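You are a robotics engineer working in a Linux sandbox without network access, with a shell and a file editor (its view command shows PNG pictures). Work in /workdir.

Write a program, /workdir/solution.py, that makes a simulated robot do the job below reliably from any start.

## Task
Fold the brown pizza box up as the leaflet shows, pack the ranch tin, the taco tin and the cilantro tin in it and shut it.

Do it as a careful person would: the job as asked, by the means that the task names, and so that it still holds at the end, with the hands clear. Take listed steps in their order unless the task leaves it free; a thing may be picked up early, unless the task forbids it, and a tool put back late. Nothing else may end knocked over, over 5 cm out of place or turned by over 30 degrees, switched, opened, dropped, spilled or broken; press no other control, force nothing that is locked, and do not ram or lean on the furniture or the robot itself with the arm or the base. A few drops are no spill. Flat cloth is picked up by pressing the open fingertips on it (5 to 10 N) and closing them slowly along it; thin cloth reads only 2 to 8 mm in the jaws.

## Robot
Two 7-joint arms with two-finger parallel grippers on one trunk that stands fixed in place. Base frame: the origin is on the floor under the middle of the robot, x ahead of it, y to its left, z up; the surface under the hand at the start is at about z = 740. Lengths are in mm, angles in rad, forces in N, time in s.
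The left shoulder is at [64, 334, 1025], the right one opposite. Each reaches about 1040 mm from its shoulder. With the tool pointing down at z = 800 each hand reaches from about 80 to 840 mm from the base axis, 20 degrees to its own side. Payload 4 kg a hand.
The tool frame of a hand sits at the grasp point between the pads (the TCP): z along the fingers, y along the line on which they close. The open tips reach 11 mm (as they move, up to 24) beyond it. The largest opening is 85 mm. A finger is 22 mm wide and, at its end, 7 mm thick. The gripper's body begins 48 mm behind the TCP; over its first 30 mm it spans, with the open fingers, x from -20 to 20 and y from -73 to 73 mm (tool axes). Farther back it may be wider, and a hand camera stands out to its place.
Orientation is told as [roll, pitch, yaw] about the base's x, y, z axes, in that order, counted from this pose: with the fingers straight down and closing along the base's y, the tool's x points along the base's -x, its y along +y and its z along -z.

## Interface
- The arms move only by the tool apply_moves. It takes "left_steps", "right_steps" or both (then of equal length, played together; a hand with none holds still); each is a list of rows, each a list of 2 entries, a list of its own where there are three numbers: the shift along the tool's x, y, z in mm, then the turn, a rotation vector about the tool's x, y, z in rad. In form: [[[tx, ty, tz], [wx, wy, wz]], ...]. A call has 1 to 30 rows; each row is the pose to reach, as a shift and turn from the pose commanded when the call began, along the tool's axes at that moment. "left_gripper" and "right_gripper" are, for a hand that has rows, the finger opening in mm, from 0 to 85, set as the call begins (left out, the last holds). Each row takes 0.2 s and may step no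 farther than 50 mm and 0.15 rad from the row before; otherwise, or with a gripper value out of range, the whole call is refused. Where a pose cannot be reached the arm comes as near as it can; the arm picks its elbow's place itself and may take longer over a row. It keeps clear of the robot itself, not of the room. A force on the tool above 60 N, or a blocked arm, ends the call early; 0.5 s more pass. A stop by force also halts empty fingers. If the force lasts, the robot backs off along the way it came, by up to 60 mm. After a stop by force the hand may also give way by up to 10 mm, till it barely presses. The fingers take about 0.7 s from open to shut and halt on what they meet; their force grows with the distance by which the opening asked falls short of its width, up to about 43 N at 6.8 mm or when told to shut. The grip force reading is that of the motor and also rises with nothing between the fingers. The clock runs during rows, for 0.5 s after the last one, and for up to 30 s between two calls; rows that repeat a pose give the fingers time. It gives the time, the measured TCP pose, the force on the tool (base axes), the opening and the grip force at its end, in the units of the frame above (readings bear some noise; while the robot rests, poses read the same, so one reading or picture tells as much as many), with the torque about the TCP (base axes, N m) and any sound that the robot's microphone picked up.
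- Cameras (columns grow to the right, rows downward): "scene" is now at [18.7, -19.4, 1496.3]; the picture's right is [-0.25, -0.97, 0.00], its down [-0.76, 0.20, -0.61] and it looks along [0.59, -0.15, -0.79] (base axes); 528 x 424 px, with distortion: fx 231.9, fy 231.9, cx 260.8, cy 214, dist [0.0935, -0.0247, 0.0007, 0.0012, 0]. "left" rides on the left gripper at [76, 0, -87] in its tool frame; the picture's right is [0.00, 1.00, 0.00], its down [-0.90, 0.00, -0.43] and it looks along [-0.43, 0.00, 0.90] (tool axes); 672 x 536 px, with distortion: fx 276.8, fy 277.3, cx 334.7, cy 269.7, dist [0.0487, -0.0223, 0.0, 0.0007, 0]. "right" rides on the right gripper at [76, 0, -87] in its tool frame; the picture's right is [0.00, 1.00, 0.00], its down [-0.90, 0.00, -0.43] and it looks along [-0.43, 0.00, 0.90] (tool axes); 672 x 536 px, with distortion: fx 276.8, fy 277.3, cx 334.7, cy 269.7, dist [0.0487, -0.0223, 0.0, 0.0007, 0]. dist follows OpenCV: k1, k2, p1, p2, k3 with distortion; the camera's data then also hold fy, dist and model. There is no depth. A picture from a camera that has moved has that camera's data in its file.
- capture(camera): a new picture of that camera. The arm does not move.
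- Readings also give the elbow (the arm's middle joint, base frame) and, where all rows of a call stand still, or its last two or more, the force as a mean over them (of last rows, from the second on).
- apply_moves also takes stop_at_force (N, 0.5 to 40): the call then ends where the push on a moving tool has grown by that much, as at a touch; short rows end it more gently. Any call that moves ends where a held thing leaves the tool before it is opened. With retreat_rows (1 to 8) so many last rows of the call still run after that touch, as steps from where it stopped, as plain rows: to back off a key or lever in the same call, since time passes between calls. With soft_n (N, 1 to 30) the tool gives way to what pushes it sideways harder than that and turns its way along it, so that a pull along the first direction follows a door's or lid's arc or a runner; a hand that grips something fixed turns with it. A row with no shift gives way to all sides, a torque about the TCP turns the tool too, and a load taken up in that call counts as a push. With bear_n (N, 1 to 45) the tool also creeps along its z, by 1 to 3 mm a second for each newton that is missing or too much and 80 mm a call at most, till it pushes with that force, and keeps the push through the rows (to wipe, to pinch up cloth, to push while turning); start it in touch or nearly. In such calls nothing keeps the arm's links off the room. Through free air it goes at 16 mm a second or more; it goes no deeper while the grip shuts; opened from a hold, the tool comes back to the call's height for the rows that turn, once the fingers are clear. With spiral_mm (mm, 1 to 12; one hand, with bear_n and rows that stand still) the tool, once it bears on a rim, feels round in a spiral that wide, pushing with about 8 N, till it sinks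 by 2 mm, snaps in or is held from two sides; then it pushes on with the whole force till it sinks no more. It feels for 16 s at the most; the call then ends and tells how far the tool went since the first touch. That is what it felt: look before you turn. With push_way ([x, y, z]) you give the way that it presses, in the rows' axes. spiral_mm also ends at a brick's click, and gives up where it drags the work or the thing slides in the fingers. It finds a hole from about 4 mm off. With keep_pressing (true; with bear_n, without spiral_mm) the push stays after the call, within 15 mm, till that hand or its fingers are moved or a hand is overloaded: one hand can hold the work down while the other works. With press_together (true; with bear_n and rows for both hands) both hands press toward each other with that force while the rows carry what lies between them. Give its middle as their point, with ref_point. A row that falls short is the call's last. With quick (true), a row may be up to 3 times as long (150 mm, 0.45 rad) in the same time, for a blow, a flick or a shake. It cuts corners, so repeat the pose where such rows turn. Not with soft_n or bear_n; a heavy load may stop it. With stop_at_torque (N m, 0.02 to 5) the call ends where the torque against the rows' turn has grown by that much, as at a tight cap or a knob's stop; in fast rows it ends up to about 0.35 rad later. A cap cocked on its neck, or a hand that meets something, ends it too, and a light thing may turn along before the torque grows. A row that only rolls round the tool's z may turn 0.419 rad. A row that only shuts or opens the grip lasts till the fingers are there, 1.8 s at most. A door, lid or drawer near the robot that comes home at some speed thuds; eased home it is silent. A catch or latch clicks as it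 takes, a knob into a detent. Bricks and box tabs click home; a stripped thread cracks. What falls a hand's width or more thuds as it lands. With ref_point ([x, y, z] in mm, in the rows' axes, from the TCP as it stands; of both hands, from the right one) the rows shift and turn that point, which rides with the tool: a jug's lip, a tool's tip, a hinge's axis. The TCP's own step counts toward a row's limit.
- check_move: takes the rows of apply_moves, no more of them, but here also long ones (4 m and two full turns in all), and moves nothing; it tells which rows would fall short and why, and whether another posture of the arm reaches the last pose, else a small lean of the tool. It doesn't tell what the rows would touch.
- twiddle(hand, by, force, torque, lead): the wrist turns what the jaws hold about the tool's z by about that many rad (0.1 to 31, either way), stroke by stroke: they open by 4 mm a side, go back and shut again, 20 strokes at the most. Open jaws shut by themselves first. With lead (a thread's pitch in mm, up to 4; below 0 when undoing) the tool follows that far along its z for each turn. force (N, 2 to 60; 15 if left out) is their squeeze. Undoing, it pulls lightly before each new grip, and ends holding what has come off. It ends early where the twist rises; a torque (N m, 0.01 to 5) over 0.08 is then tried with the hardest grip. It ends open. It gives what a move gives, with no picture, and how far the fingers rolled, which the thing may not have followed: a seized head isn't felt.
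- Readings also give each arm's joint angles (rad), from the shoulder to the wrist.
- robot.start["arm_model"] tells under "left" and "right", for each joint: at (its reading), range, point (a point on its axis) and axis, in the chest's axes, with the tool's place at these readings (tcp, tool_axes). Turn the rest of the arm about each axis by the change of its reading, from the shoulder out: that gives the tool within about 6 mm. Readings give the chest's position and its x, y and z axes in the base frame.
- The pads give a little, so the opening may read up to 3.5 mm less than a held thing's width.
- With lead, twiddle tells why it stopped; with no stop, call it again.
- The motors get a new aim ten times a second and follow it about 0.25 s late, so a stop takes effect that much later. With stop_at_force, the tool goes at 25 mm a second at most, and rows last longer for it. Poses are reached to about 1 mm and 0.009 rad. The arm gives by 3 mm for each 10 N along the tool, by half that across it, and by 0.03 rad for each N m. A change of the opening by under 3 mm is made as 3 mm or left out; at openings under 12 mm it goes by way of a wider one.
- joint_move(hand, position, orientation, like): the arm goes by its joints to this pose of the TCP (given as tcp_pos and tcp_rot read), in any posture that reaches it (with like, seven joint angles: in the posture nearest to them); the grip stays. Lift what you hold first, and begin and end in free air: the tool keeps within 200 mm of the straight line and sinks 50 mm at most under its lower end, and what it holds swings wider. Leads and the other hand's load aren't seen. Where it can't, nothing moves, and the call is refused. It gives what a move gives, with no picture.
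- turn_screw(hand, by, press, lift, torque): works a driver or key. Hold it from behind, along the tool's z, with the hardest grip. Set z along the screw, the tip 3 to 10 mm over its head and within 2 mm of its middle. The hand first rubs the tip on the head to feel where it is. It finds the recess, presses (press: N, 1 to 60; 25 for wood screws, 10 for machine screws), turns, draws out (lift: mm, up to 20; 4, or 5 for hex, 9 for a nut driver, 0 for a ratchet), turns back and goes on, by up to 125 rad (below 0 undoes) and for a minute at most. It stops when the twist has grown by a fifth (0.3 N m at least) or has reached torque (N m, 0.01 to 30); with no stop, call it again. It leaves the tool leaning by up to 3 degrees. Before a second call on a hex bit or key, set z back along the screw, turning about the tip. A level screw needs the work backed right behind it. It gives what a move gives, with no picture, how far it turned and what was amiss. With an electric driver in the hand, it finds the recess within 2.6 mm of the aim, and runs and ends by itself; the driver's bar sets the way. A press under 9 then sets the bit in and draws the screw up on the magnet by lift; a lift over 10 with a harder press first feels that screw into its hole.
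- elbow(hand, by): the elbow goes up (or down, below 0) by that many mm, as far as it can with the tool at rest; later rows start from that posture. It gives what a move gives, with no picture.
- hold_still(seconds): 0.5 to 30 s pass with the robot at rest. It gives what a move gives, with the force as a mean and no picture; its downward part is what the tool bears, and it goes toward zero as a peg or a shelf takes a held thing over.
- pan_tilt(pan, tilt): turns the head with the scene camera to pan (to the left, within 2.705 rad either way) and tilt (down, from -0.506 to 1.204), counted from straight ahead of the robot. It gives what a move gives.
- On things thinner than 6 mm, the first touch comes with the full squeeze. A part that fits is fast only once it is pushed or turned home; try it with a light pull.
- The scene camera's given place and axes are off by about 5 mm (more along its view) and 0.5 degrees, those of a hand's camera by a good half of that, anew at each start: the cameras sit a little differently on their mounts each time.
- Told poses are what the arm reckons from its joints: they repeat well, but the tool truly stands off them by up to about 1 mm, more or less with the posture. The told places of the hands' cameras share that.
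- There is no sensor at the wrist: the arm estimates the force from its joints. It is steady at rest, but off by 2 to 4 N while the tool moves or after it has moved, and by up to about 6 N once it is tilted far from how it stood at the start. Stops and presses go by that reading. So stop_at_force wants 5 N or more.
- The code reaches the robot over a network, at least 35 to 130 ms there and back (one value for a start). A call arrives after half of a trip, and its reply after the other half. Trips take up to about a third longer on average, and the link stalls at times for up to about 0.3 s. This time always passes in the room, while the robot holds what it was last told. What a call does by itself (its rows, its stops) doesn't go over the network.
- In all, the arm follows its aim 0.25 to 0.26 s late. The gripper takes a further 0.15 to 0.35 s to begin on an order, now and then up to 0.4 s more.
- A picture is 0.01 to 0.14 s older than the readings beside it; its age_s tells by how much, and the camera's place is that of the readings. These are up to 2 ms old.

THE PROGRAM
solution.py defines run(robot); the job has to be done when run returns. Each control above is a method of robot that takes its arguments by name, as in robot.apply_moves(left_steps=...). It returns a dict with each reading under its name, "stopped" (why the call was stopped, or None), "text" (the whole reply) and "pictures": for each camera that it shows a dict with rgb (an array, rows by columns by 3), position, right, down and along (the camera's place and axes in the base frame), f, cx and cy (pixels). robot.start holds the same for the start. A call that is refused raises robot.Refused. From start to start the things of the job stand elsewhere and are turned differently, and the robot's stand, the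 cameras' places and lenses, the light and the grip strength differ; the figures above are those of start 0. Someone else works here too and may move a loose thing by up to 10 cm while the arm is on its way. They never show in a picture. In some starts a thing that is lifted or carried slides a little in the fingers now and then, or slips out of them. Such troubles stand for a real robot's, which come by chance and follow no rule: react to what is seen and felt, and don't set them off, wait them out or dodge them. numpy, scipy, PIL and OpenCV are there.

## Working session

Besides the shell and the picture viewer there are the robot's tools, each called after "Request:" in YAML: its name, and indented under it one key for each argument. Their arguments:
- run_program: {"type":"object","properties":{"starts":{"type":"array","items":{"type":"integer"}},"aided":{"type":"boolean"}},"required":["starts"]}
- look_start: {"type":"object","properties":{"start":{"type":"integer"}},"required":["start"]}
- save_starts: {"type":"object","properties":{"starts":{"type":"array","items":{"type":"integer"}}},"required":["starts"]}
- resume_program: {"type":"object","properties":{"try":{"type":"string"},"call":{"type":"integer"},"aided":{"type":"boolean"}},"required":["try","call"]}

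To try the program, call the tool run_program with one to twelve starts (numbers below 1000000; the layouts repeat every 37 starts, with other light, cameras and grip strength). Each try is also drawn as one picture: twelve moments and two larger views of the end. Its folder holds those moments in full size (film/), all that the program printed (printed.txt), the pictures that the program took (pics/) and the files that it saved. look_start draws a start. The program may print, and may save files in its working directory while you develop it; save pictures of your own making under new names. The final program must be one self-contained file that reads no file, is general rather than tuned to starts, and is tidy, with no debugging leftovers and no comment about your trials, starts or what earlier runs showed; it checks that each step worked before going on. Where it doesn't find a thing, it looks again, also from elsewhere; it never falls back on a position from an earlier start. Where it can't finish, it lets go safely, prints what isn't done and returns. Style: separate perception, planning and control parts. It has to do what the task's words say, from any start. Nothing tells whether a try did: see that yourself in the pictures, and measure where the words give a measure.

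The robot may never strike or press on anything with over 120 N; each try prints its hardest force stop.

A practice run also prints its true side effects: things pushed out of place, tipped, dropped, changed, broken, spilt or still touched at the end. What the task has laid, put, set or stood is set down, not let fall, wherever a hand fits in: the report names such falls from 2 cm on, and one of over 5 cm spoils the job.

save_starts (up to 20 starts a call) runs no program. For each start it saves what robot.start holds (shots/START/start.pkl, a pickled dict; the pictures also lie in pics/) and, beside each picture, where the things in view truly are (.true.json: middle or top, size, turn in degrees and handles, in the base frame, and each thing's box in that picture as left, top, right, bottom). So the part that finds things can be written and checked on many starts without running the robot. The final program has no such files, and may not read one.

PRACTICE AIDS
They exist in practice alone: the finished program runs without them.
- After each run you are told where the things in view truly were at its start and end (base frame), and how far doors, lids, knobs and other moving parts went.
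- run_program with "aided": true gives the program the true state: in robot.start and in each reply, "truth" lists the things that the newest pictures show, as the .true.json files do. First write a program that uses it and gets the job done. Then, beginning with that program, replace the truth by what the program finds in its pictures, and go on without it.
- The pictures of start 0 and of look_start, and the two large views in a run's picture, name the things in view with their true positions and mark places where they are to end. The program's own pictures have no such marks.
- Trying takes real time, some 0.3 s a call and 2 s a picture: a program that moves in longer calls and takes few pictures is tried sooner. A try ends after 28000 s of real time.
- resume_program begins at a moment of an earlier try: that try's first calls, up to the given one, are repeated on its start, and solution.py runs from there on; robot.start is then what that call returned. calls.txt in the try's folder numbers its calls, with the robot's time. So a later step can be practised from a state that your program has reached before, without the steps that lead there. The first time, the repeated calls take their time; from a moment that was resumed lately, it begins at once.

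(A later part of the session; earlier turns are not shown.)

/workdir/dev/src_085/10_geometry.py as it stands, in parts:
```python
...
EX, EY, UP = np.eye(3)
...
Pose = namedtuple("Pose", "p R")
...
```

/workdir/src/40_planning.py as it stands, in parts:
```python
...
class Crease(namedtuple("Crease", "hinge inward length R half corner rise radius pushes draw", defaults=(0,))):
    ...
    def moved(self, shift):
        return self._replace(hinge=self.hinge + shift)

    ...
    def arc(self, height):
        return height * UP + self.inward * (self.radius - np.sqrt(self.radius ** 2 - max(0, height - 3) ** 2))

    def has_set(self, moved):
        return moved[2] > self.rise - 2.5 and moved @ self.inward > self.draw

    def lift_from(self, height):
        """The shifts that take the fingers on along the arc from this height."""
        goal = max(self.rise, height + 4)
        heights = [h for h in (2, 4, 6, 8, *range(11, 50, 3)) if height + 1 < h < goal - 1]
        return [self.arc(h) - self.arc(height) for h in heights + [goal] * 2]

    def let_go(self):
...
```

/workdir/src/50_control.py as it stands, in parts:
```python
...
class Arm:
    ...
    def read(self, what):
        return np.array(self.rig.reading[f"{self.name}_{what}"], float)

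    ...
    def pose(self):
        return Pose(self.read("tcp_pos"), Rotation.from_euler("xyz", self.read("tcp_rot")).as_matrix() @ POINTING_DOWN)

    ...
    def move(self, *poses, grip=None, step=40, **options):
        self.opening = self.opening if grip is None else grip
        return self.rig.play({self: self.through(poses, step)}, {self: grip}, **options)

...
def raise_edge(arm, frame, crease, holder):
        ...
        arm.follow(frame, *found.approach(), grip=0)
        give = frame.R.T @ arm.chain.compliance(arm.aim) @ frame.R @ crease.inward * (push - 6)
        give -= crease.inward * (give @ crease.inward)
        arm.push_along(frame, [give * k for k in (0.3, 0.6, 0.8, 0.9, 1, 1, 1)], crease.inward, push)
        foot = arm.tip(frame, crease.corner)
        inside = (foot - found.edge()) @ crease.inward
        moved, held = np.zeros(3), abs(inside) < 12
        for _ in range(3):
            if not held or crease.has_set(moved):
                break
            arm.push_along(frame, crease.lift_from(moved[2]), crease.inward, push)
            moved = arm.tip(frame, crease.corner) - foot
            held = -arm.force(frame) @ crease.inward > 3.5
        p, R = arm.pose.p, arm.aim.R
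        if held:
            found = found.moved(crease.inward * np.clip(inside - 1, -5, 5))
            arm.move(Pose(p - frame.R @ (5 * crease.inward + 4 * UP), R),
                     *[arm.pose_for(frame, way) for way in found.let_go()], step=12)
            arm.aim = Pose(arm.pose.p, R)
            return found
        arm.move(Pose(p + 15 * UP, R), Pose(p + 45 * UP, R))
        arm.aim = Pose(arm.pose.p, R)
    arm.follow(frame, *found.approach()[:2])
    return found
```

Request:
run_program:
  starts: [2006,45,82,119,120,49,41,157]
  aided: true

```text
start 2006: the program ran to its end; ended at 264 s after 142 calls; force stops 0; side effects: none; picture: runs/090_start2006/film.png
truly, at the start (base frame, mm): brown pizza box middle [417.0, -14.0, 741.0], turned 23.0 degrees; ranch tin middle [423.0, -323.0, 758.0], turned -124.0 degrees; brown pizza box inside top [416.0, -12.0, 743.0], turned 23.0 degrees; taco tin middle [510.0, -353.0, 758.0], turned -117.0 degrees; cilantro tin middle [581.0, -410.0, 758.0], turned -110.0 degrees; seasoning board middle [506.0, -360.0, 744.0], turned -119.0 degrees; brown pizza box back wall middle [374.0, 89.0, 741.0], turned to -0.0 degrees (shut 90.0, open 0.0); brown pizza box left side middle [310.0, -59.0, 741.0], turned to 0.0 degrees (shut 90.0, open 0.0); brown pizza box left back ear middle [267.0, 43.0, 741.0], turned to 0.0 degrees (shut 90.0, open 0.0); brown pizza box right side middle [524.0, 31.0, 741.0], turned to 0.0 degrees (shut 90.0, open 0.0); brown pizza box right back ear middle [481.0, 133.0, 741.0], turned to 0.0 degrees (shut 90.0, open 0.0); brown pizza box front wall middle [460.0, -116.0, 741.0], turned to -0.0 degrees (shut 90.0, open 0.0); brown pizza box lid middle [333.0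, 186.0, 741.0], turned to 0.0 degrees (shut 90.0, open 0.0); brown pizza box left lid wing middle [234.0, 148.0, 741.0], turned to 0.0 degrees (shut 90.0, open 0.0); brown pizza box left front ear middle [354.0, -162.0, 741.0], turned to -0.0 degrees (shut 90.0, open 0.0); brown pizza box wall top middle [471.0, -142.0, 741.0], turned to -0.0 degrees (shut 90.0, open 0.0)
truly, at the end (base frame, mm): brown pizza box middle [438.0, -75.0, 742.0], turned 0.0 degrees; ranch tin middle [423.0, -323.0, 758.0], turned -124.0 degrees; brown pizza box inside top [438.0, -74.0, 743.0], turned 0.0 degrees; taco tin middle [510.0, -353.0, 758.0], turned -117.0 degrees; cilantro tin middle [581.0, -410.0, 758.0], turned -110.0 degrees; brown pizza box wall top middle [438.0, -159.0, 791.0], turned to 84.9 degrees (shut 90.0, open 0.0); brown pizza box inner wall middle [438.0, -155.0, 767.0], turned to 94.2 degrees (shut 90.0, open 0.0); brown pizza box front wall middle [438.0, -162.0, 766.0], turned to 89.4 degrees (shut 90.0, open 0.0); brown pizza box lid flap middle [437.0, 243.0, 742.0], turned to 0.3 degrees (shut 90.0, open 0.0); brown pizza box right side middle [529.0, -75.0, 766.0], turned to 90.7 degrees (shut 90.0, open 0.0); brown pizza box left side middle [347.0, -76.0, 766.0], turned to 90.2 degrees (shut 90.0, open 0.0); brown pizza box lid middle [438.0, 142.0, 741.0], turned to 0.0 degrees (shut 90.0, open 0.0); brown pizza box right lid wing middle [544.0, 145.0, 742.0], turned to 0.1 degrees (shut 90.0, open 0.0); brown pizza box left lid wing middle [332.0, 145.0, 742.0], turned to 0.2 degrees (shut 90.0, open 0.0); brown pizza box right back ear middle [502.0, 5.0, 766.0], turned to 96.3 degrees (shut 90.0, open 0.0); brown pizza box left back ear middle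 [374.0, 4.0, 766.0], turned to 96.6 degrees (shut 90.0, open 0.0)
truly, parts that move: brown pizza box back wall turns from 90 (shut) to 0 (open) degrees: -0 at the start, -0.1 to 0.4 on the way, -0.1 at the end; brown pizza box left side turns from 90 (shut) to 0 (open) degrees: 0 at the start, 0 to 154.6 on the way, 90.2 at the end; brown pizza box left back ear turns from 90 (shut) to 0 (open) degrees: 0 at the start, -58.6 to 172 on the way, 96.6 at the end; brown pizza box right side turns from 90 (shut) to 0 (open) degrees: 0 at the start, 0 to 157.4 on the way, 90.7 at the end; brown pizza box right back ear turns from 90 (shut) to 0 (open) degrees: 0 at the start, -67.3 to 172 on the way, 96.3 at the end; brown pizza box front wall turns from 90 (shut) to 0 (open) degrees: -0 at the start, -0 to 90.7 on the way, 89.4 at the end; brown pizza box lid turns from 90 (shut) to 0 (open) degrees: 0 at the start, -0.4 to 0.1 on the way, 0 at the end; brown pizza box left lid wing turns from 90 (shut) to 0 (open) degrees: 0 at the start, 0 to 0.2 on the way, 0.2 at the end

start 45: the program ran to its end; ended at 374 s after 199 calls; force stops 0; side effects: none; picture: runs/090_start45/film.png
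truly, at the start (base frame, mm): brown pizza box middle [417.0, -14.0, 741.0], turned 23.0 degrees; ranch tin middle [423.0, -323.0, 758.0], turned -124.0 degrees; brown pizza box inside top [416.0, -12.0, 743.0], turned 23.0 degrees; taco tin middle [510.0, -352.0, 758.0], turned -117.0 degrees; cilantro tin middle [581.0, -410.0, 758.0], turned -110.0 degrees; brown pizza box left side middle [310.0, -59.0, 741.0], turned to 0.0 degrees (shut 90.0, open 0.0); brown pizza box back wall middle [374.0, 89.0, 741.0], turned to -0.0 degrees (shut 90.0, open 0.0); brown pizza box left back ear middle [267.0, 43.0, 741.0], turned to 0.0 degrees (shut 90.0, open 0.0); brown pizza box front wall middle [460.0, -116.0, 741.0], turned to -0.0 degrees (shut 90.0, open 0.0); brown pizza box left front ear middle [354.0, -162.0, 741.0], turned to -0.0 degrees (shut 90.0, open 0.0); brown pizza box wall top middle [471.0, -142.0, 741.0], turned to -0.0 degrees (shut 90.0, open 0.0); brown pizza box right side middle [524.0, 31.0, 741.0], turned to 0.0 degrees (shut 90.0, open 0.0); seasoning board middle [506.0, -359.0, 744.0], turned -119.0 degrees; brown pizza box inner wall middle [482.0, -167.0, 741.0], turned to 0.0 degrees (shut 90.0, open 0.0); brown pizza box right back ear middle [481.0, 133.0, 741.0], turned to 0.0 degrees (shut 90.0, open 0.0); brown pizza box right front ear middle [568.0, -72.0, 741.0], turned to -0.0 degrees (shut 90.0, open 0.0)
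truly, at the end (base frame, mm): brown pizza box middle [436.0, -15.0, 742.0], turned -1.0 degrees; ranch tin middle [423.0, -323.0, 758.0], turned -124.0 degrees; brown pizza box inside top [436.0, -13.0, 743.0], turned -1.0 degrees; taco tin middle [510.0, -352.0, 758.0], turned -117.0 degrees; cilantro tin middle [581.0, -410.0, 758.0], turned -110.0 degrees; brown pizza box inner wall middle [434.0, -140.0, 778.0], turned to 78.4 degrees (shut 90.0, open 0.0); brown pizza box left front ear middle [372.0, -98.0, 766.0], turned to 87.5 degrees (shut 90.0, open 0.0); brown pizza box right front ear middle [497.0, -100.0, 766.0], turned to 87.9 degrees (shut 90.0, open 0.0); brown pizza box front wall middle [434.0, -125.0, 747.0], turned to 14.0 degrees (shut 90.0, open 0.0); brown pizza box lid middle [440.0, 202.0, 741.0], turned to 0.1 degrees (shut 90.0, open 0.0); brown pizza box lid flap middle [442.0, 304.0, 742.0], turned to 0.4 degrees (shut 90.0, open 0.0); brown pizza box left lid wing middle [334.0, 207.0, 742.0], turned to 0.4 degrees (shut 90.0, open 0.0); brown pizza box left side middle [344.0, -13.0, 766.0], turned to 89.1 degrees (shut 90.0, open 0.0); brown pizza box right side middle [527.0, -17.0, 766.0], turned to 90.9 degrees (shut 90.0, open 0.0); brown pizza box right lid wing middle [546.0, 204.0, 742.0], turned to 0.4 degrees (shut 90.0, open 0.0); brown pizza box back wall middle [438.0, 96.0, 742.0], turned to -0.2 degrees (shut 90.0, open 0.0)
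truly, parts that move: brown pizza box left side turns from 90 (shut) to 0 (open) degrees: 0 at the start, 0 to 154 on the way, 89.1 at the end; brown pizza box back wall turns from 90 (shut) to 0 (open) degrees: -0 at the start, -0.7 to 0.3 on the way, -0.2 at the end; brown pizza box left back ear turns from 90 (shut) to 0 (open) degrees: 0 at the start, -56 to 172 on the way, 95.9 at the end; brown pizza box front wall turns from 90 (shut) to 0 (open) degrees: -0 at the start, -0.1 to 90.7 on the way, 14 at the end; brown pizza box left front ear turns from 90 (shut) to 0 (open) degrees: -0 at the start, -56 to 171.7 on the way, 87.5 at the end; brown pizza box wall top turns from 90 (shut) to 0 (open) degrees: -0 at the start, -0 to 58.9 on the way, 32.2 at the end; brown pizza box right side turns from 90 (shut) to 0 (open) degrees: 0 at the start, 0 to 156.2 on the way, 90.9 at the end; brown pizza box inner wall turns from 90 (shut) to 0 (open) degrees: 0 at the start, -1.6 to 136.1 on the way, 78.4 at the end

start 82: the program ran to its end; ended at 290 s after 155 calls; force stops 0; side effects: none; picture: runs/090_start82/film.png
truly, at the start (base frame, mm): brown pizza box middle [417.0, -14.0, 741.0], turned 23.0 degrees; ranch tin middle [423.0, -323.0, 758.0], turned -124.0 degrees; brown pizza box inside top [416.0, -12.0, 743.0], turned 23.0 degrees; taco tin middle [510.0, -352.0, 758.0], turned -117.0 degrees; cilantro tin middle [581.0, -410.0, 758.0], turned -110.0 degrees; seasoning board middle [506.0, -359.0, 744.0], turned -119.0 degrees; pizza box leaflet middle [717.0, -3.0, 873.0], turned -88.0 degrees; brown pizza box left front ear middle [354.0, -162.0, 741.0], turned to -0.0 degrees (shut 90.0, open 0.0); brown pizza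 box inner wall middle [482.0, -167.0, 741.0], turned to 0.0 degrees (shut 90.0, open 0.0); brown pizza box right side middle [524.0, 31.0, 741.0], turned to 0.0 degrees (shut 90.0, open 0.0); brown pizza box wall top middle [471.0, -142.0, 741.0], turned to -0.0 degrees (shut 90.0, open 0.0); brown pizza box right front ear middle [568.0, -72.0, 741.0], turned to -0.0 degrees (shut 90.0, open 0.0); brown pizza box right back ear middle [481.0, 133.0, 741.0], turned to 0.0 degrees (shut 90.0, open 0.0); brown pizza box front wall middle [460.0, -116.0, 741.0], turned to -0.0 degrees (shut 90.0, open 0.0); brown pizza box back wall middle [374.0, 89.0, 741.0], turned to -0.0 degrees (shut 90.0, open 0.0); brown pizza box right lid wing middle [429.0, 231.0, 741.0], turned to 0.0 degrees (shut 90.0, open 0.0)
truly, at the end (base frame, mm): brown pizza box middle [457.0, -75.0, 742.0], turned 0.0 degrees; ranch tin middle [423.0, -323.0, 758.0], turned -124.0 degrees; brown pizza box inside top [457.0, -73.0, 743.0], turned 0.0 degrees; taco tin middle [510.0, -352.0, 758.0], turned -117.0 degrees; cilantro tin middle [581.0, -410.0, 758.0], turned -110.0 degrees; brown pizza box wall top middle [457.0, -159.0, 791.0], turned to 85.5 degrees (shut 90.0, open 0.0); brown pizza box inner wall middle [457.0, -155.0, 767.0], turned to 93.6 degrees (shut 90.0, open 0.0); brown pizza box front wall middle [457.0, -162.0, 766.0], turned to 89.4 degrees (shut 90.0, open 0.0); brown pizza box lid flap middle [457.0, 244.0, 742.0], turned to 0.3 degrees (shut 90.0, open 0.0); brown pizza box left side middle [366.0, -75.0, 766.0], turned to 89.4 degrees (shut 90.0, open 0.0); brown pizza box right side middle [549.0, -75.0, 766.0], turned to 90.4 degrees (shut 90.0, open 0.0); brown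 pizza box lid middle [457.0, 142.0, 741.0], turned to 0.1 degrees (shut 90.0, open 0.0); brown pizza box left lid wing middle [351.0, 145.0, 742.0], turned to 0.2 degrees (shut 90.0, open 0.0); brown pizza box left back ear middle [393.0, 5.0, 766.0], turned to 96.3 degrees (shut 90.0, open 0.0); brown pizza box right back ear middle [521.0, 5.0, 766.0], turned to 96.6 degrees (shut 90.0, open 0.0); brown pizza box right lid wing middle [563.0, 146.0, 742.0], turned to 0.2 degrees (shut 90.0, open 0.0)
truly, parts that move: brown pizza box left front ear turns from 90 (shut) to 0 (open) degrees: -0 at the start, -56.5 to 172 on the way, 89.6 at the end; brown pizza box inner wall turns from 90 (shut) to 0 (open) degrees: 0 at the start, -1.5 to 109.3 on the way, 93.6 at the end; brown pizza box right side turns from 90 (shut) to 0 (open) degrees: 0 at the start, 0 to 155.5 on the way, 90.4 at the end; brown pizza box wall top turns from 90 (shut) to 0 (open) degrees: -0 at the start, -0 to 98.5 on the way, 85.5 at the end; brown pizza box right front ear turns from 90 (shut) to 0 (open) degrees: -0 at the start, -61.4 to 172 on the way, 89.6 at the end; brown pizza box right back ear turns from 90 (shut) to 0 (open) degrees: 0 at the start, -61.3 to 172 on the way, 96.6 at the end; brown pizza box front wall turns from 90 (shut) to 0 (open) degrees: -0 at the start, -0 to 90.7 on the way, 89.4 at the end; brown pizza box back wall turns from 90 (shut) to 0 (open) degrees: -0 at the start, -0.2 to 0.3 on the way, -0 at the end

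start 119: the program ran to its end; ended at 285 s after 145 calls; force stops 0; side effects: none; picture: runs/090_start119/film.png
truly, at the start (base frame, mm): brown pizza box middle [417.0, -14.0, 741.0], turned 23.0 degrees; ranch tin middle [423.0, -323.0, 758.0], turned -124.0 degrees; brown pizza box inside top [416.0, -12.0, 743.0], turned 23.0 degrees; taco tin middle [510.0, -352.0, 758.0], turned -117.0 degrees; cilantro tin middle [581.0, -410.0, 758.0], turned -110.0 degrees; pizza box leaflet middle [717.0, -3.0, 873.0], turned -88.0 degrees; brown pizza box left front ear middle [354.0, -162.0, 741.0], turned to -0.0 degrees (shut 90.0, open 0.0); seasoning board middle [506.0, -359.0, 744.0], turned -119.0 degrees; brown pizza box right side middle [524.0, 31.0, 741.0], turned to 0.0 degrees (shut 90.0, open 0.0); brown pizza box right front ear middle [568.0, -72.0, 741.0], turned to -0.0 degrees (shut 90.0, open 0.0); brown pizza box right back ear middle [481.0, 133.0, 741.0], turned to 0.0 degrees (shut 90.0, open 0.0); brown pizza box front wall middle [460.0, -116.0, 741.0], turned to -0.0 degrees (shut 90.0, open 0.0); brown pizza box inner wall middle [482.0, -167.0, 741.0], turned to 0.0 degrees (shut 90.0, open 0.0); brown pizza box wall top middle [471.0, -142.0, 741.0], turned to -0.0 degrees (shut 90.0, open 0.0); brown pizza box back wall middle [374.0, 89.0, 741.0], turned to -0.0 degrees (shut 90.0, open 0.0); brown pizza box left side middle [310.0, -59.0, 741.0], turned to 0.0 degrees (shut 90.0, open 0.0)
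truly, at the end (base frame, mm): brown pizza box middle [438.0, -74.0, 742.0], turned 0.0 degrees; ranch tin middle [423.0, -323.0, 758.0], turned -124.0 degrees; brown pizza box inside top [438.0, -72.0, 743.0], turned 0.0 degrees; taco tin middle [510.0, -352.0, 758.0], turned -117.0 degrees; cilantro tin middle [581.0, -410.0, 758.0], turned -110.0 degrees; brown pizza box wall top middle [438.0, -157.0, 791.0], turned to 85.9 degrees (shut 90.0, open 0.0); brown pizza box inner wall middle [438.0, -153.0, 767.0], turned to 93.3 degrees (shut 90.0, open 0.0); brown pizza box front wall middle [438.0, -160.0, 766.0], turned to 89.4 degrees (shut 90.0, open 0.0); brown pizza box lid flap middle [438.0, 245.0, 742.0], turned to 0.4 degrees (shut 90.0, open 0.0); brown pizza box right side middle [529.0, -74.0, 766.0], turned to 91.5 degrees (shut 90.0, open 0.0); brown pizza box left side middle [346.0, -74.0, 766.0], turned to 89.7 degrees (shut 90.0, open 0.0); brown pizza box lid middle [438.0, 144.0, 741.0], turned to 0.0 degrees (shut 90.0, open 0.0); brown pizza box left lid wing middle [332.0, 147.0, 742.0], turned to 0.2 degrees (shut 90.0, open 0.0); brown pizza box right back ear middle [501.0, 6.0, 765.0], turned to 96.7 degrees (shut 90.0, open 0.0); brown pizza box left back ear middle [374.0, 6.0, 766.0], turned to 96.7 degrees (shut 90.0, open 0.0); brown pizza box right lid wing middle [544.0, 147.0, 742.0], turned to 0.1 degrees (shut 90.0, open 0.0)
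truly, parts that move: brown pizza box left front ear turns from 90 (shut) to 0 (open) degrees: -0 at the start, -57.7 to 171.9 on the way, 89.6 at the end; brown pizza box right side turns from 90 (shut) to 0 (open) degrees: 0 at the start, 0 to 157.5 on the way, 91.5 at the end; brown pizza box right front ear turns from 90 (shut) to 0 (open) degrees: -0 at the start, -67.9 to 171.4 on the way, 89.6 at the end; brown pizza box right back ear turns from 90 (shut) to 0 (open) degrees: 0 at the start, -67.8 to 172 on the way, 96.7 at the end; brown pizza box front wall turns from 90 (shut) to 0 (open) degrees: -0 at the start, -0 to 90.7 on the way, 89.4 at the end; brown pizza box inner wall turns from 90 (shut) to 0 (open) degrees: 0 at the start, -1.6 to 109.3 on the way, 93.3 at the end; brown pizza box wall top turns from 90 (shut) to 0 (open) degrees: -0 at the start, -0 to 98.5 on the way, 85.9 at the end; brown pizza box back wall turns from 90 (shut) to 0 (open) degrees: -0 at the start, -0.2 to 0.2 on the way, -0 at the end

start 120: the program ran to its end; ended at 274 s after 142 calls; force stops 0; side effects: none; picture: runs/090_start120/film.png
truly, at the start (base frame, mm): brown pizza box middle [455.0, 29.0, 741.0], turned 23.0 degrees; ranch tin middle [649.0, -370.0, 758.0], turned 59.0 degrees; brown pizza box inside top [454.0, 31.0, 743.0], turned 23.0 degrees; taco tin middle [561.0, -344.0, 758.0], turned 66.0 degrees; cilantro tin middle [487.0, -290.0, 758.0], turned 73.0 degrees; brown pizza box left side middle [348.0, -16.0, 741.0], turned to 0.0 degrees (shut 90.0, open 0.0); brown pizza box left back ear middle [305.0, 86.0, 741.0], turned to 0.0 degrees (shut 90.0, open 0.0); brown pizza box back wall middle [411.0,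 132.0, 741.0], turned to -0.0 degrees (shut 90.0, open 0.0); brown pizza box left front ear middle [392.0, -119.0, 741.0], turned to -0.0 degrees (shut 90.0, open 0.0); brown pizza box front wall middle [498.0, -73.0, 741.0], turned to -0.0 degrees (shut 90.0, open 0.0); seasoning board middle [564.0, -337.0, 744.0], turned 64.0 degrees; brown pizza box left lid wing middle [271.0, 191.0, 741.0], turned to 0.0 degrees (shut 90.0, open 0.0); brown pizza box wall top middle [509.0, -99.0, 741.0], turned to -0.0 degrees (shut 90.0, open 0.0); brown pizza box right side middle [562.0, 75.0, 741.0], turned to 0.0 degrees (shut 90.0, open 0.0); brown pizza box lid middle [370.0, 229.0, 741.0], turned to -0.0 degrees (shut 90.0, open 0.0); brown pizza box right back ear middle [518.0, 177.0, 741.0], turned to 0.0 degrees (shut 90.0, open 0.0)
truly, at the end (base frame, mm): brown pizza box middle [502.0, -74.0, 741.0], turned 0.0 degrees; ranch tin middle [649.0, -370.0, 758.0], turned 59.0 degrees; brown pizza box inside top [502.0, -73.0, 743.0], turned 0.0 degrees; taco tin middle [561.0, -344.0, 758.0], turned 66.0 degrees; cilantro tin middle [487.0, -290.0, 758.0], turned 73.0 degrees; brown pizza box wall top middle [502.0, -158.0, 791.0], turned to 86.1 degrees (shut 90.0, open 0.0); brown pizza box inner wall middle [502.0, -154.0, 767.0], turned to 93.0 degrees (shut 90.0, open 0.0); brown pizza box front wall middle [502.0, -161.0, 766.0], turned to 89.4 degrees (shut 90.0, open 0.0); brown pizza box lid flap middle [502.0, 244.0, 742.0], turned to 0.4 degrees (shut 90.0, open 0.0); brown pizza box left side middle [411.0, -74.0, 766.0], turned to 90.7 degrees (shut 90.0, open 0.0); brown pizza box right side middle [593.0, -74.0, 766.0], turned to 91.5 degrees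 (shut 90.0, open 0.0); brown pizza box lid middle [502.0, 143.0, 741.0], turned to -0.0 degrees (shut 90.0, open 0.0); brown pizza box left back ear middle [438.0, 6.0, 766.0], turned to 96.5 degrees (shut 90.0, open 0.0); brown pizza box right back ear middle [565.0, 6.0, 765.0], turned to 96.7 degrees (shut 90.0, open 0.0); brown pizza box left lid wing middle [396.0, 146.0, 742.0], turned to 0.2 degrees (shut 90.0, open 0.0); brown pizza box right lid wing middle [608.0, 146.0, 742.0], turned to 0.3 degrees (shut 90.0, open 0.0)
truly, parts that move: brown pizza box left side turns from 90 (shut) to 0 (open) degrees: 0 at the start, 0 to 155.6 on the way, 90.7 at the end; brown pizza box left back ear turns from 90 (shut) to 0 (open) degrees: 0 at the start, -61.5 to 172 on the way, 96.5 at the end; brown pizza box back wall turns from 90 (shut) to 0 (open) degrees: -0 at the start, -0.3 to 0.4 on the way, 0.4 at the end; brown pizza box left front ear turns from 90 (shut) to 0 (open) degrees: -0 at the start, -61.6 to 171.9 on the way, 89.6 at the end; brown pizza box front wall turns from 90 (shut) to 0 (open) degrees: -0 at the start, -0 to 90.7 on the way, 89.4 at the end; brown pizza box left lid wing turns from 90 (shut) to 0 (open) degrees: 0 at the start, 0 to 0.3 on the way, 0.2 at the end; brown pizza box wall top turns from 90 (shut) to 0 (open) degrees: -0 at the start, -0 to 98.1 on the way, 86.1 at the end; brown pizza box right side turns from 90 (shut) to 0 (open) degrees: 0 at the start, 0 to 158 on the way, 91.5 at the end

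start 49: the program ran to its end; ended at 258 s after 134 calls; force stops 0; side effects: none; picture: runs/090_start49/film.png
truly, at the start (base frame, mm): brown pizza box middle [658.0, -65.0, 741.0], turned 7.0 degrees; ranch tin middle [510.0, -308.0, 758.0], turned -120.0 degrees; brown pizza box inside top [658.0, -63.0, 743.0], turned 7.0 degrees; taco tin middle [598.0, -331.0, 758.0], turned -113.0 degrees; cilantro tin middle [673.0, -383.0, 758.0], turned -106.0 degrees; seasoning board middle [595.0, -338.0, 744.0], turned -115.0 degrees; brown pizza box left back ear middle [529.0, 30.0, 741.0], turned to 0.0 degrees (shut 90.0, open 0.0); brown pizza box left lid wing middle [524.0, 140.0, 741.0], turned to 0.0 degrees (shut 90.0, open 0.0); brown pizza box left side middle [543.0, -80.0, 741.0], turned to 0.0 degrees (shut 90.0, open 0.0); brown pizza box back wall middle [644.0, 46.0, 741.0], turned to -0.0 degrees (shut 90.0, open 0.0); brown pizza box lid middle [630.0, 151.0, 741.0], turned to 0.0 degrees (shut 90.0, open 0.0); brown pizza box left front ear middle [558.0, -191.0, 741.0], turned to -0.0 degrees (shut 90.0, open 0.0); brown pizza box inner wall middle [680.0, -230.0, 741.0], turned to 0.0 degrees (shut 90.0, open 0.0); brown pizza box wall top middle [676.0, -203.0, 741.0], turned to -0.0 degrees (shut 90.0, open 0.0); brown pizza box lid flap middle [617.0, 251.0, 741.0], turned to 0.0 degrees (shut 90.0, open 0.0); brown pizza box front wall middle [672.0, -175.0, 741.0], turned to -0.0 degrees (shut 90.0, open 0.0)
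truly, at the end (base frame, mm): brown pizza box middle [496.0, -75.0, 741.0], turned 0.0 degrees; ranch tin middle [509.0, -309.0, 758.0], turned -119.0 degrees; brown pizza box inside top [496.0, -74.0, 743.0], turned 0.0 degrees; taco tin middle [598.0, -331.0, 758.0], turned -112.0 degrees; cilantro tin middle [673.0, -383.0, 758.0], turned -105.0 degrees; brown pizza box wall top middle [496.0, -159.0, 791.0], turned to 86.2 degrees (shut 90.0, open 0.0); brown pizza box inner wall middle [496.0, -155.0, 767.0], turned to 93.0 degrees (shut 90.0, open 0.0); brown pizza box front wall middle [496.0, -162.0, 766.0], turned to 89.4 degrees (shut 90.0, open 0.0); brown pizza box lid flap middle [496.0, 243.0, 742.0], turned to 0.3 degrees (shut 90.0, open 0.0); brown pizza box right side middle [587.0, -75.0, 766.0], turned to 91.4 degrees (shut 90.0, open 0.0); brown pizza box left side middle [404.0, -75.0, 766.0], turned to 90.3 degrees (shut 90.0, open 0.0); brown pizza box lid middle [496.0, 142.0, 741.0], turned to -0.0 degrees (shut 90.0, open 0.0); brown pizza box right lid wing middle [602.0, 145.0, 742.0], turned to 0.4 degrees (shut 90.0, open 0.0); brown pizza box left lid wing middle [390.0, 145.0, 742.0], turned to 0.3 degrees (shut 90.0, open 0.0); brown pizza box right back ear middle [559.0, 5.0, 765.0], turned to 96.6 degrees (shut 90.0, open 0.0); brown pizza box left back ear middle [432.0, 5.0, 766.0], turned to 95.3 degrees (shut 90.0, open 0.0)
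truly, parts that move: brown pizza box left back ear turns from 90 (shut) to 0 (open) degrees: 0 at the start, -58.7 to 170.6 on the way, 95.3 at the end; brown pizza box left lid wing turns from 90 (shut) to 0 (open) degrees: 0 at the start, 0 to 0.3 on the way, 0.3 at the end; brown pizza box left side turns from 90 (shut) to 0 (open) degrees: 0 at the start, 0 to 154.9 on the way, 90.3 at the end; brown pizza box back wall turns from 90 (shut) to 0 (open) degrees: -0 at the start, -0.2 to 0.3 on the way, 0 at the end; brown pizza box lid turns from 90 (shut) to 0 (open) degrees: 0 at the start, -0.3 to 0.2 on the way, -0 at the end; brown pizza box left front ear turns from 90 (shut) to 0 (open) degrees: -0 at the start, -58.7 to 169.8 on the way, 89.6 at the end; brown pizza box inner wall turns from 90 (shut) to 0 (open) degrees: 0 at the start, -1.5 to 108.2 on the way, 93 at the end; brown pizza box wall top turns from 90 (shut) to 0 (open) degrees: -0 at the start, -0 to 98.5 on the way, 86.2 at the end

start 41: the program ran to its end; ended at 288 s after 151 calls; force stops 0; side effects: none; picture: runs/090_start41/film.png
truly, at the start (base frame, mm): brown pizza box middle [603.0, -28.0, 741.0], turned -17.0 degrees; ranch tin middle [706.0, -305.0, 758.0], turned 115.0 degrees; brown pizza box inside top [603.0, -26.0, 743.0], turned -17.0 degrees; taco tin middle [636.0, -364.0, 758.0], turned 122.0 degrees; cilantro tin middle [550.0, -395.0, 758.0], turned 129.0 degrees; brown pizza box left side middle [491.0, 6.0, 741.0], turned to 0.0 degrees (shut 90.0, open 0.0); brown pizza box left back ear middle [523.0, 112.0, 741.0], turned to 0.0 degrees (shut 90.0, open 0.0); brown pizza box left front ear middle [459.0, -102.0, 741.0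], turned to -0.0 degrees (shut 90.0, open 0.0); brown pizza box back wall middle [635.0, 79.0, 741.0], turned to -0.0 degrees (shut 90.0, open 0.0); brown pizza box left lid wing middle [565.0, 214.0, 741.0], turned to 0.0 degrees (shut 90.0, open 0.0); brown pizza box front wall middle [570.0, -134.0, 741.0], turned to -0.0 degrees (shut 90.0, open 0.0); brown pizza box wall top middle [562.0, -161.0, 741.0], turned to -0.0 degrees (shut 90.0, open 0.0); brown pizza box lid middle [665.0, 180.0, 741.0], turned to 0.0 degrees (shut 90.0, open 0.0); brown pizza box inner wall middle [554.0, -187.0, 741.0], turned to 0.0 degrees (shut 90.0, open 0.0); brown pizza box right side middle [714.0, -61.0, 741.0], turned to 0.0 degrees (shut 90.0, open 0.0); brown pizza box right back ear middle [746.0, 45.0, 741.0], turned to 0.0 degrees (shut 90.0, open 0.0)
truly, at the end (base frame, mm): brown pizza box middle [501.0, -78.0, 741.0], turned 0.0 degrees; ranch tin middle [706.0, -305.0, 758.0], turned 115.0 degrees; brown pizza box inside top [501.0, -76.0, 743.0], turned 0.0 degrees; taco tin middle [636.0, -364.0, 758.0], turned 122.0 degrees; cilantro tin middle [550.0, -395.0, 758.0], turned 129.0 degrees; brown pizza box wall top middle [501.0, -161.0, 791.0], turned to 87.0 degrees (shut 90.0, open 0.0); brown pizza box inner wall middle [501.0, -157.0, 767.0], turned to 92.1 degrees (shut 90.0, open 0.0); brown pizza box front wall middle [501.0, -164.0, 766.0], turned to 89.4 degrees (shut 90.0, open 0.0); brown pizza box right front ear middle [563.0, -161.0, 765.0], turned to 89.6 degrees (shut 90.0, open 0.0); brown pizza box left front ear middle [439.0, -161.0, 766.0], turned to 89.6 degrees (shut 90.0, open 0.0); brown pizza box lid flap middle [499.0, 241.0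, 742.0], turned to 0.2 degrees (shut 90.0, open 0.0); brown pizza box right side middle [591.0, -77.0, 766.0], turned to 91.5 degrees (shut 90.0, open 0.0); brown pizza box left side middle [409.0, -78.0, 766.0], turned to 90.6 degrees (shut 90.0, open 0.0); brown pizza box lid middle [500.0, 140.0, 741.0], turned to 0.0 degrees (shut 90.0, open 0.0); brown pizza box right back ear middle [564.0, 3.0, 765.0], turned to 96.8 degrees (shut 90.0, open 0.0); brown pizza box left back ear middle [436.0, 2.0, 766.0], turned to 96.5 degrees (shut 90.0, open 0.0)
truly, parts that move: brown pizza box left side turns from 90 (shut) to 0 (open) degrees: 0 at the start, 0 to 156.6 on the way, 90.6 at the end; brown pizza box left back ear turns from 90 (shut) to 0 (open) degrees: 0 at the start, -65 to 172 on the way, 96.5 at the end; brown pizza box left front ear turns from 90 (shut) to 0 (open) degrees: -0 at the start, -65 to 172 on the way, 89.6 at the end; brown pizza box back wall turns from 90 (shut) to 0 (open) degrees: -0 at the start, -0.2 to 0.3 on the way, -0 at the end; brown pizza box left lid wing turns from 90 (shut) to 0 (open) degrees: 0 at the start, 0 to 0.2 on the way, 0.1 at the end; brown pizza box front wall turns from 90 (shut) to 0 (open) degrees: -0 at the start, -0 to 90.7 on the way, 89.4 at the end; brown pizza box wall top turns from 90 (shut) to 0 (open) degrees: -0 at the start, -0 to 98.4 on the way, 87 at the end; brown pizza box lid turns from 90 (shut) to 0 (open) degrees: 0 at the start, -0.3 to 0.1 on the way, 0 at the end

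start 157: the program ran to its end; ended at 293 s after 162 calls; force stops 0; side effects: none; picture: runs/090_start157/film.png
truly, at the start (base frame, mm): brown pizza box middle [455.0, 29.0, 741.0], turned 23.0 degrees; ranch tin middle [649.0, -370.0, 758.0], turned 59.0 degrees; brown pizza box inside top [454.0, 31.0, 743.0], turned 23.0 degrees; taco tin middle [561.0, -344.0, 758.0], turned 66.0 degrees; cilantro tin middle [487.0, -290.0, 758.0], turned 73.0 degrees; brown pizza box back wall middle [411.0, 132.0, 741.0], turned to -0.0 degrees (shut 90.0, open 0.0); brown pizza box right side middle [562.0, 75.0, 741.0], turned to 0.0 degrees (shut 90.0, open 0.0); brown pizza box right back ear middle [518.0, 177.0, 741.0], turned to 0.0 degrees (shut 90.0, open 0.0); brown pizza box left side middle [348.0, -16.0, 741.0], turned to 0.0 degrees (shut 90.0, open 0.0); seasoning board middle [564.0, -337.0, 744.0], turned 64.0 degrees; brown pizza box left back ear middle [305.0, 86.0, 741.0], turned to 0.0 degrees (shut 90.0, open 0.0); brown pizza box front wall middle [498.0, -73.0, 741.0], turned to -0.0 degrees (shut 90.0, open 0.0); brown pizza box lid middle [370.0, 229.0, 741.0], turned to -0.0 degrees (shut 90.0, open 0.0); brown pizza box wall top middle [509.0, -99.0, 741.0], turned to -0.0 degrees (shut 90.0, open 0.0); brown pizza box right front ear middle [606.0, -29.0, 741.0], turned to -0.0 degrees (shut 90.0, open 0.0); brown pizza box right lid wing middle [466.0, 274.0, 741.0], turned to 0.0 degrees (shut 90.0, open 0.0)
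truly, at the end (base frame, mm): brown pizza box middle [499.0, -74.0, 742.0], turned 0.0 degrees; ranch tin middle [649.0, -370.0, 758.0], turned 59.0 degrees; brown pizza box inside top [499.0, -72.0, 743.0], turned 0.0 degrees; taco tin middle [561.0, -344.0, 758.0], turned 66.0 degrees; cilantro tin middle [487.0, -290.0, 758.0], turned 73.0 degrees; brown pizza box wall top middle [499.0, -157.0, 791.0], turned to 85.7 degrees (shut 90.0, open 0.0); brown pizza box inner wall middle [499.0, -153.0, 767.0], turned to 93.4 degrees (shut 90.0, open 0.0); brown pizza box front wall middle [499.0, -160.0, 766.0], turned to 89.4 degrees (shut 90.0, open 0.0); brown pizza box right front ear middle [561.0, -157.0, 765.0], turned to 89.6 degrees (shut 90.0, open 0.0); brown pizza box lid flap middle [498.0, 245.0, 742.0], turned to 0.2 degrees (shut 90.0, open 0.0); brown pizza box right side middle [590.0, -73.0, 766.0], turned to 91.5 degrees (shut 90.0, open 0.0); brown pizza box left side middle [407.0, -74.0, 766.0], turned to 90.5 degrees (shut 90.0, open 0.0); brown pizza box lid middle [498.0, 144.0, 741.0], turned to 0.0 degrees (shut 90.0, open 0.0); brown pizza box right back ear middle [562.0, 7.0, 765.0], turned to 96.9 degrees (shut 90.0, open 0.0); brown pizza box left back ear middle [435.0, 6.0, 766.0], turned to 96.6 degrees (shut 90.0, open 0.0); brown pizza box left lid wing middle [392.0, 147.0, 742.0], turned to 0.3 degrees (shut 90.0, open 0.0)
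truly, parts that move: brown pizza box back wall turns from 90 (shut) to 0 (open) degrees: -0 at the start, -0.2 to 0.3 on the way, -0.2 at the end; brown pizza box right side turns from 90 (shut) to 0 (open) degrees: 0 at the start, 0 to 157.7 on the way, 91.5 at the end; brown pizza box right back ear turns from 90 (shut) to 0 (open) degrees: 0 at the start, -68 to 172 on the way, 96.9 at the end; brown pizza box left side turns from 90 (shut) to 0 (open) degrees: 0 at the start, 0 to 155.7 on the way, 90.5 at the end; brown pizza box left back ear turns from 90 (shut) to 0 (open) degrees: 0 at the start, -61.9 to 172 on the way, 96.6 at the end; brown pizza box front wall turns from 90 (shut) to 0 (open) degrees: -0 at the start, -0 to 90.8 on the way, 89.4 at the end; brown pizza box lid turns from 90 (shut) to 0 (open) degrees: -0 at the start, -0.3 to 0.2 on the way, 0 at the end; brown pizza box wall top turns from 90 (shut) to 0 (open) degrees: -0 at the start, -0 to 98.3 on the way, 85.7 at the end
```

```bash
cd /workdir; ./S2 090; for f in runs/090*/log.txt; do echo "${f:5:14} drags $(grep -c move_both $f)"; sed -n '/== 6 /,/== 7 /p' $f | grep -A8 'push_along<raise_edge' | sed -E 's/^[0-9]+ [0-9.]+ //; s/ g0//; s/ eo[0-9-]+//; s/ box.*//' | sed '/brace/,$d' | tr '\n' '|' | sed 's/push_along<raise_edge/P/g; s/raise_edge<roll_front/E/g'; echo; done
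```

```text
## 090_start119 145 calls
    plan blank(418.0,-13.0,23.0) edge 208.0924452285385 clear +200 -> (438.0,-12.5,0.0) (438.0,-75.0,0.0)
END Ns=90 Fs=92 Nfe=90 Ffe=90 Nbe=97 Fbe=97 fw=89 top=86 in=93 bw=-0 lid=0 Nw=0 Fw=0 flap=0
ELB-350
## 090_start120 142 calls
    plan blank(454.7,30.2,23.0) edge 310.96379133675146 clear +292 -> (500.0,23.5,0.0) (500.0,-75.0,0.0)
END Ns=91 Fs=92 Nfe=90 Ffe=90 Nbe=96 Fbe=97 fw=89 top=86 in=93 bw=0 lid=-0 Nw=0 Fw=0 flap=0
## 090_start157 162 calls
    plan blank(455.7,29.9,23.2) edge 310.5409403208237 clear +288 -> (500.0,23.7,0.0) (500.0,-75.0,0.0)
END Ns=90 Fs=92 Nfe=90 Ffe=90 Nbe=97 Fbe=97 fw=89 top=86 in=93 bw=-0 lid=0 Nw=0 Fw=0 flap=0
ELB-411
## 090_start2006 142 calls
    plan blank(416.5,-12.3,22.8) edge 212.52290562245423 clear +204 -> (440.5,-8.8,0.0) (440.5,-75.0,0.0)
END Ns=90 Fs=91 Nfe=90 Ffe=90 Nbe=97 Fbe=96 fw=89 top=85 in=94 bw=-0 lid=0 Nw=0 Fw=0 flap=0
## 090_start41 151 calls
    plan blank(602.0,-25.2,-16.7) edge 361.56925355896396 clear +160 -> (500.0,16.9,0.0) (500.0,-75.0,0.0)
END Ns=91 Fs=92 Nfe=90 Ffe=90 Nbe=96 Fbe=97 fw=89 top=87 in=92 bw=-0 lid=0 Nw=0 Fw=0 flap=0
## 090_start45 199 calls
    plan blank(416.8,-13.2,22.9) edge 203.02098896488587 clear +200 -> (436.8,-10.0,0.0) (436.8,-75.0,0.0)
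Trouble with rolling the front wall: the front wall got away from the fingers.
Trouble with locking the front wall: the tabs did not click.
Trouble with locking the front wall: the fingers missed the front wall.
184 344.9 rise<let_go R[0.4 -82.3 95.1] F[-1 0 0] g35 Ns=89 fw=41 top=27 in=69 box(434.2,-42.4,-1.2) STOP stopped in row 4 (right hand): the held thing left the tool; the commanded pose is n
Trouble with locking the front wall: the fingers missed the front wall.
Trouble with locking the front wall: the fingers missed the front wall.
Not done: locking the front wall.
END Ns=89 Fs=91 Nfe=88 Ffe=88 Nbe=96 Fbe=96 fw=14 top=32 in=78 bw=-1 lid=0 Nw=0 Fw=0 flap=0
## 090_start49 134 calls
    plan blank(658.4,-63.9,7.5) edge 412.65617888481063 clear +196 -> (500.0,-2.9,0.0) (500.0,-75.0,0.0)
END Ns=90 Fs=91 Nfe=90 Ffe=90 Nbe=95 Fbe=97 fw=89 top=86 in=93 bw=0 lid=-0 Nw=0 Fw=0 flap=0
## 090_start82 155 calls
    plan blank(417.0,-11.8,22.7) edge 296.73365046148945 clear +220 -> (457.0,-0.6,0.0) (457.0,-75.0,0.0)
END Ns=89 Fs=90 Nfe=90 Ffe=90 Nbe=96 Fbe=97 fw=89 top=86 in=94 bw=-0 lid=0 Nw=0 Fw=0 flap=0
090_start119/l drags 12
P R[-0.5 -201.4 0.3] F[-1 -13 6]|P R[-0.6 -184.6 46.8] F[-1 -8 2] fw=9 top=24 in=15|P R[-0.6 -175.6 50.4] F[-2 -2 1] fw=-0 top=8 in=-2|E R[-1.6 -176.9 96.4] F[-1 -1 1]|E R[0.4 -209. 14.5] F[2 0 1]|roll_front R[-0. -176.7 65.1] F[-2 -1 -1] fw=44 top=11 in=1|
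090_start120/l drags 12
P R[-0.8 -201.7 0.1] F[-3 -13 2]|P R[-0.7 -180.2 47.9] F[-2 -7 2] fw=6 top=34 in=15|E R[-1.1 -215.1 8.7] F[-1 0 -1] fw=-0 top=10 in=-1|roll_front R[-0.1 -174.3 67. ] F[0 0 -2] fw=44 top=14 in=1|
090_start157/l drags 20
P R[-1.3 -201.5 -0. ] F[-1 -13 3]|P R[-0.8 -182.3 47.8] F[0 -7 4] fw=7 top=30 in=14|E R[0.6 -213.3 9.9] F[0 0 1] fw=0 top=9 in=-1|roll_front R[0.1 -175.5 66.8] F[0 -1 1] fw=44 top=12 in=1|
090_start2006/ drags 12
P R[-0.3 -201.6 0.2] F[2 -13 6]|P R[-0.3 -184.1 47.6] F[2 -8 2] fw=10 top=24 in=15|P R[-0.5 -174.8 50.8] F[1 -1 0] fw=-0 top=9 in=-2|E R[-0.2 -175.6 96.5] F[1 -1 -1]|E R[-0.2 -208.8 14. ] F[2 -1 0]|roll_front R[-0.4 -176.3 65.7] F[1 -2 0] fw=44 top=12 in=1|
090_start41/lo drags 16
P R[-0.4 -201.9 0.5] F[0 -14 1]|P R[-0.5 -186.9 47.9] F[-1 -9 4] fw=13 top=17 in=14|P R[-1.4 -176.6 51.3] F[-1 -3 -3] fw=0 top=6 in=-2|E R[-1.4 -179.4 94. ] F[0 0 0]|E R[-0.4 -208.5 15.9] F[1 -1 -2]|roll_front R[-1.5 -175.9 67.1] F[0 -1 0] fw=44 top=10 in=1|
090_start45/lo drags 16
P R[-0.8 -200.4 -0.3] F[1 -12 4]|P R[-0.6 -182.9 47.4] F[0 -7 2] fw=10 top=21 in=15|P R[-0.7 -171.6 51.4] F[-1 -1 1] fw=-0 top=4 in=-2|E R[-1.3 -172.2 96.9] F[-1 -1 2]|E R[0.4 -209. 14.7] F[0 -1 2]|roll_front R[0.3 -175.8 66.2] F[0 1 1] top=6 in=34|
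090_start49/lo drags 8
P R[-1.2 -200.8 -0.1] F[2 -14 0]|P R[-1.6 -174.4 46.8] F[0 0 -1] top=9 in=-2|E R[-1.3 -173.9 91.9] F[0 0 -2]|E R[-0. -208.9 14.4] F[1 1 0]|roll_front R[0.2 -175.5 65.1] F[0 0 0] fw=44 top=12 in=1|
090_start82/lo drags 16
P R[-0.6 -201.7 -0. ] F[-2 -13 3]|P R[-0.8 -175.4 47.1] F[-3 0 1] top=9 in=-2|E R[-2.9 -174.8 92.1] F[-2 1 -2]|E R[-0.6 -209.7 14.1] F[-2 2 0]|roll_front R[-0.4 -176.7 65.8] F[-2 1 1] fw=44 top=12 in=1|
```

```bash
cd /workdir && python3 - <<'E'
def rep(p,old,new):
    s=open(p).read(); assert s.count(old)==1,(p,old,s.count(old)); open(p,'w').write(s.replace(old,new))
P='src/40_planning.py'
rep(P,'''    def has_set(self, moved):
        return moved[2] > self.rise - 2.5 and moved @ self.inward > self.draw

''','')
rep(P,'''        goal = max(self.rise, height + 4)
        heights = [h for h in (2, 4, 6, 8, *range(11, 50, 3)) if height + 1 < h < goal - 1]
        return [self.arc(h) - self.arc(height) for h in heights + [goal] * 2]
''','''        heights = [h for h in (2, 4, 6, 8, *range(11, 50, 3)) if height + 1 < h < self.rise - 1]
        return [self.arc(h) - self.arc(height) for h in heights + [self.rise] * 2]
''')
rep(P,'draw=19','draw=21')
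C='src/50_control.py'
rep(C,'''            if not held or crease.has_set(moved):
''','''            if not held or moved[2] > crease.rise - 2.5:
''')
rep(C,'''        p, R = arm.pose.p, arm.aim.R
        if held:
''','''        lacking = crease.draw - moved @ crease.inward
        if held and lacking > 1:
            arm.move(Pose(arm.aim.p + frame.R @ (crease.inward - 0.4 * UP) * min(lacking, 7), arm.aim.R))
        p, R = arm.pose.p, arm.aim.R
        if held:
''')
E
ls runs/090_start45/state_6* runs/090_start41/state_6*; sed -n '/== 6 /,/== 7 /p' runs/090_start45/log.txt | cut -c1-150 | head -60; cat > dev/x_front.py <<'E'
FINE=('roll_front',)
_rs=roll_stages
def roll_stages(h): raise SystemError('stop')
E
X=dev/x_front.py ./build dev 6 6 $(ls runs/090_start45/state_6*)
```

```text
runs/090_start41/state_6_118.json
runs/090_start45/state_6_119.json
runs/090_start45/state_6_141.json
== 6 rolling the front wall call 119
120 221.0 rise<roll_front R[2.9 -49.4 131.1] F[0 0 1] g0
121 223.1 swing<roll_front joint_move R[0.7 -199.9 129.5] F[3 0 3] g0 eo104 q[0.9 0.5 0.8 2. -0.5 0.9 -1.4]
122 225.9 __init__<roll_front L[-1. 29. 4.8] F[4 -8 36] g0
123 226.7 brace<__init__ L[-1.1 28.9 4.8] F[2 -4 33] g0
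124 227.5 brace<roll_front L[-1. 29. 4.8] F[2 2 33] g0
125 229.7 raise_edge<roll_front R[-0.8 -200.7 -0.1] F[2 -4 3] g0 eo102
126 231.7 push_along<raise_edge R[-0.8 -200.4 -0.3] F[1 -12 4] g0 eo105
127 235.9 push_along<raise_edge R[-0.6 -182.9 47.4] F[0 -7 2] g0 eo110 fw=10 top=21 in=15
128 236.9 push_along<raise_edge R[-0.7 -171.6 51.4] F[-1 -1 1] g0 eo109 fw=-0 top=4 in=-2
129 237.8 raise_edge<roll_front R[-1.3 -172.2 96.9] F[-1 -1 2] g0 eo107
130 239.2 raise_edge<roll_front R[0.4 -209. 14.7] F[0 -1 2] g0 eo102
131 244.8 roll_front R[0.3 -175.8 66.2] F[0 1 1] g0 eo96 top=6 in=34 box(431.3,-3.3,2.6)
132 245.6 brace<roll_front L[-1.8 36.1 4.5] F[-1 7 36] g0
133 249.2 travel<roll_front R[0.9 -190. 62.1] F[1 -1 0] g50
134 252.4 roll_front R[0.7 -80.6 64.7] F[1 -2 4] g50 eo-65
135 253.8 roll_front R[1. -65.4 32.5] F[-1 -1 0] g50
136 255.2 roll_front R[1.2 -68.7 25.7] F[0 1 0] g42 eo37
137 256.6 roll_front R[1. -72.9 19.5] F[-2 1 0] g34 eo46
138 258.0 roll_front R[0.7 -75. 4.4] F[-2 -1 2] g27 eo46
139 260.0 roll_front R[0.7 -78.1 5.5] F[0 0 1] g0 eo45
Trouble with rolling the front wall: the front wall got away from the fingers.
140 261.5 rise<let_go R[1.6 -79.5 131.1] F[-1 0 0] g0 eo44
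141 262.9 rise<let_go L[3.6 29.9 128. ] F[0 -2 2] g0
== 6 rolling the front wall call 141
142 264.3 travel<roll_front L[-0.6 139.5 133.2] F[-1 -1 2] g0
143 268.1 travel<roll_front R[-0.2 -29. 133.1] F[1 0 2] g0 eo81
144 269.4 travel<roll_front elbow R[-0.3 -29.1 132.9] F[-1 -1 1] g0 eo59 q[0.8 0.5 0.5 1.8 -0.6 0.8 -1.6]
145 0.0 look<look capture
    fit (429.1,-5.6,2.1) err(-2.0,-1.1,-0.3) q0.78 s59
146 271.3 swing<roll_front joint_move R[-0. -200. 129.8] F[-1 0 1] g0 eo106 q[0.9 0.5 0.8 1.9 -0.5 0.9 -1.3] box(431.2,-4.5,2.0)
147 273.9 __init__<roll_front L[0. 29.3 5.3] F[6 -8 35] g0
148 274.7 brace<__init__ L[0. 29.3 5.3] F[1 -5 32] g0
149 275.5 brace<roll_front L[0. 29.4 5.3] F[2 0 29] g0
150 277.7 raise_edge<roll_front R[-0.4 -199.9 -0.1] F[0 -4 5] g0 eo105
151 279.7 push_along<raise_edge R[-1.3 -181. 0.4] F[0 -3 0] g0 eo106 top=9 in=43
152 280.7 raise_edge<roll_front R[-0.9 -182. 44.9] F[0 0 0] g0 eo110 top=7 in=34
153 282.1 raise_edge<roll_front R[0.9 -209.5 14.9] F[1 1 2] g0 eo105
154 287.6 roll_front R[0.3 -175.9 66. ] F[-1 1 1] g0 eo98 fw=39
155 288.4 brace<roll_front L[-0.1 29.4 5.3] F[1 -2 31] g0
156 292.0 travel<roll_front R[0.6 -190.3 62.9] F[0 1 0] g50
157 295.2 roll_front R[0.4 -81.8 65.8] F[2 -3 4] g50 eo-59 fw=85 top=12 in=50
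158 296.8 roll_front R[0.1 -66.1 33.6] F[-2 -1 4] g50 fw=90 top=19 in=94
159 298.8 roll_front R[0.2 -70.2 26.4] F[-1 0 3] g44 eo38 Nfe=91 Ffe=94 fw=83 top=13 in=111
160 300.7 roll_front R[0.3 -71.5 21.4] F[-1 4 3] g40 eo46 Nfe=89 Ffe=91 fw=85 top=4 in=126
161 302.4 roll_front R[-0.7 -73.9 5.2] F[0 2 1] g28 eo45 Ffe=90 fw=90 top=14 in=134 STOP stopped in row 4 (right hand): the held thing left the tool; 
162 303.7 roll_front L[-0.2 29.7 5. ] F[1 0 31] g0 R[-0.2 -74.8 5.8] F[-3 0 1] g28 eo46 in=136
163 305.7 roll_front R[0.4 -78.6 6.8] F[-2 0 1] g20 eo48 top=29 in=134
164 307.7 roll_front R[0.7 -83.8 6.6] F[-2 -10 0] g9 eo47 top=57 in=122
165 308.9 roll_front R[0.7 -83.7 6.6] F[0 -3 -7] g9 eo47
166 310.5 release<roll_front L[-0.1 29.3 90.5] F[0 -1 1] g0 top=58 in=121
167 312.2 travel<roll_front L[0.2 228.9 132.9] F[0 0 0] g0
168 313.8 roll_front R[2.9 -151.9 10.1] F[0 0 0] g9 eo42 box(438.8,-73.6,-0.1)
169 316.0 roll_front R[0.5 -81.9 102.2] F[0 0 0] g60 eo43 fw=52 top=32 in=78 box(439.1,-67.9,0.3)
== 7 locking the front wall call 169
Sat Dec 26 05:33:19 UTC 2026
```

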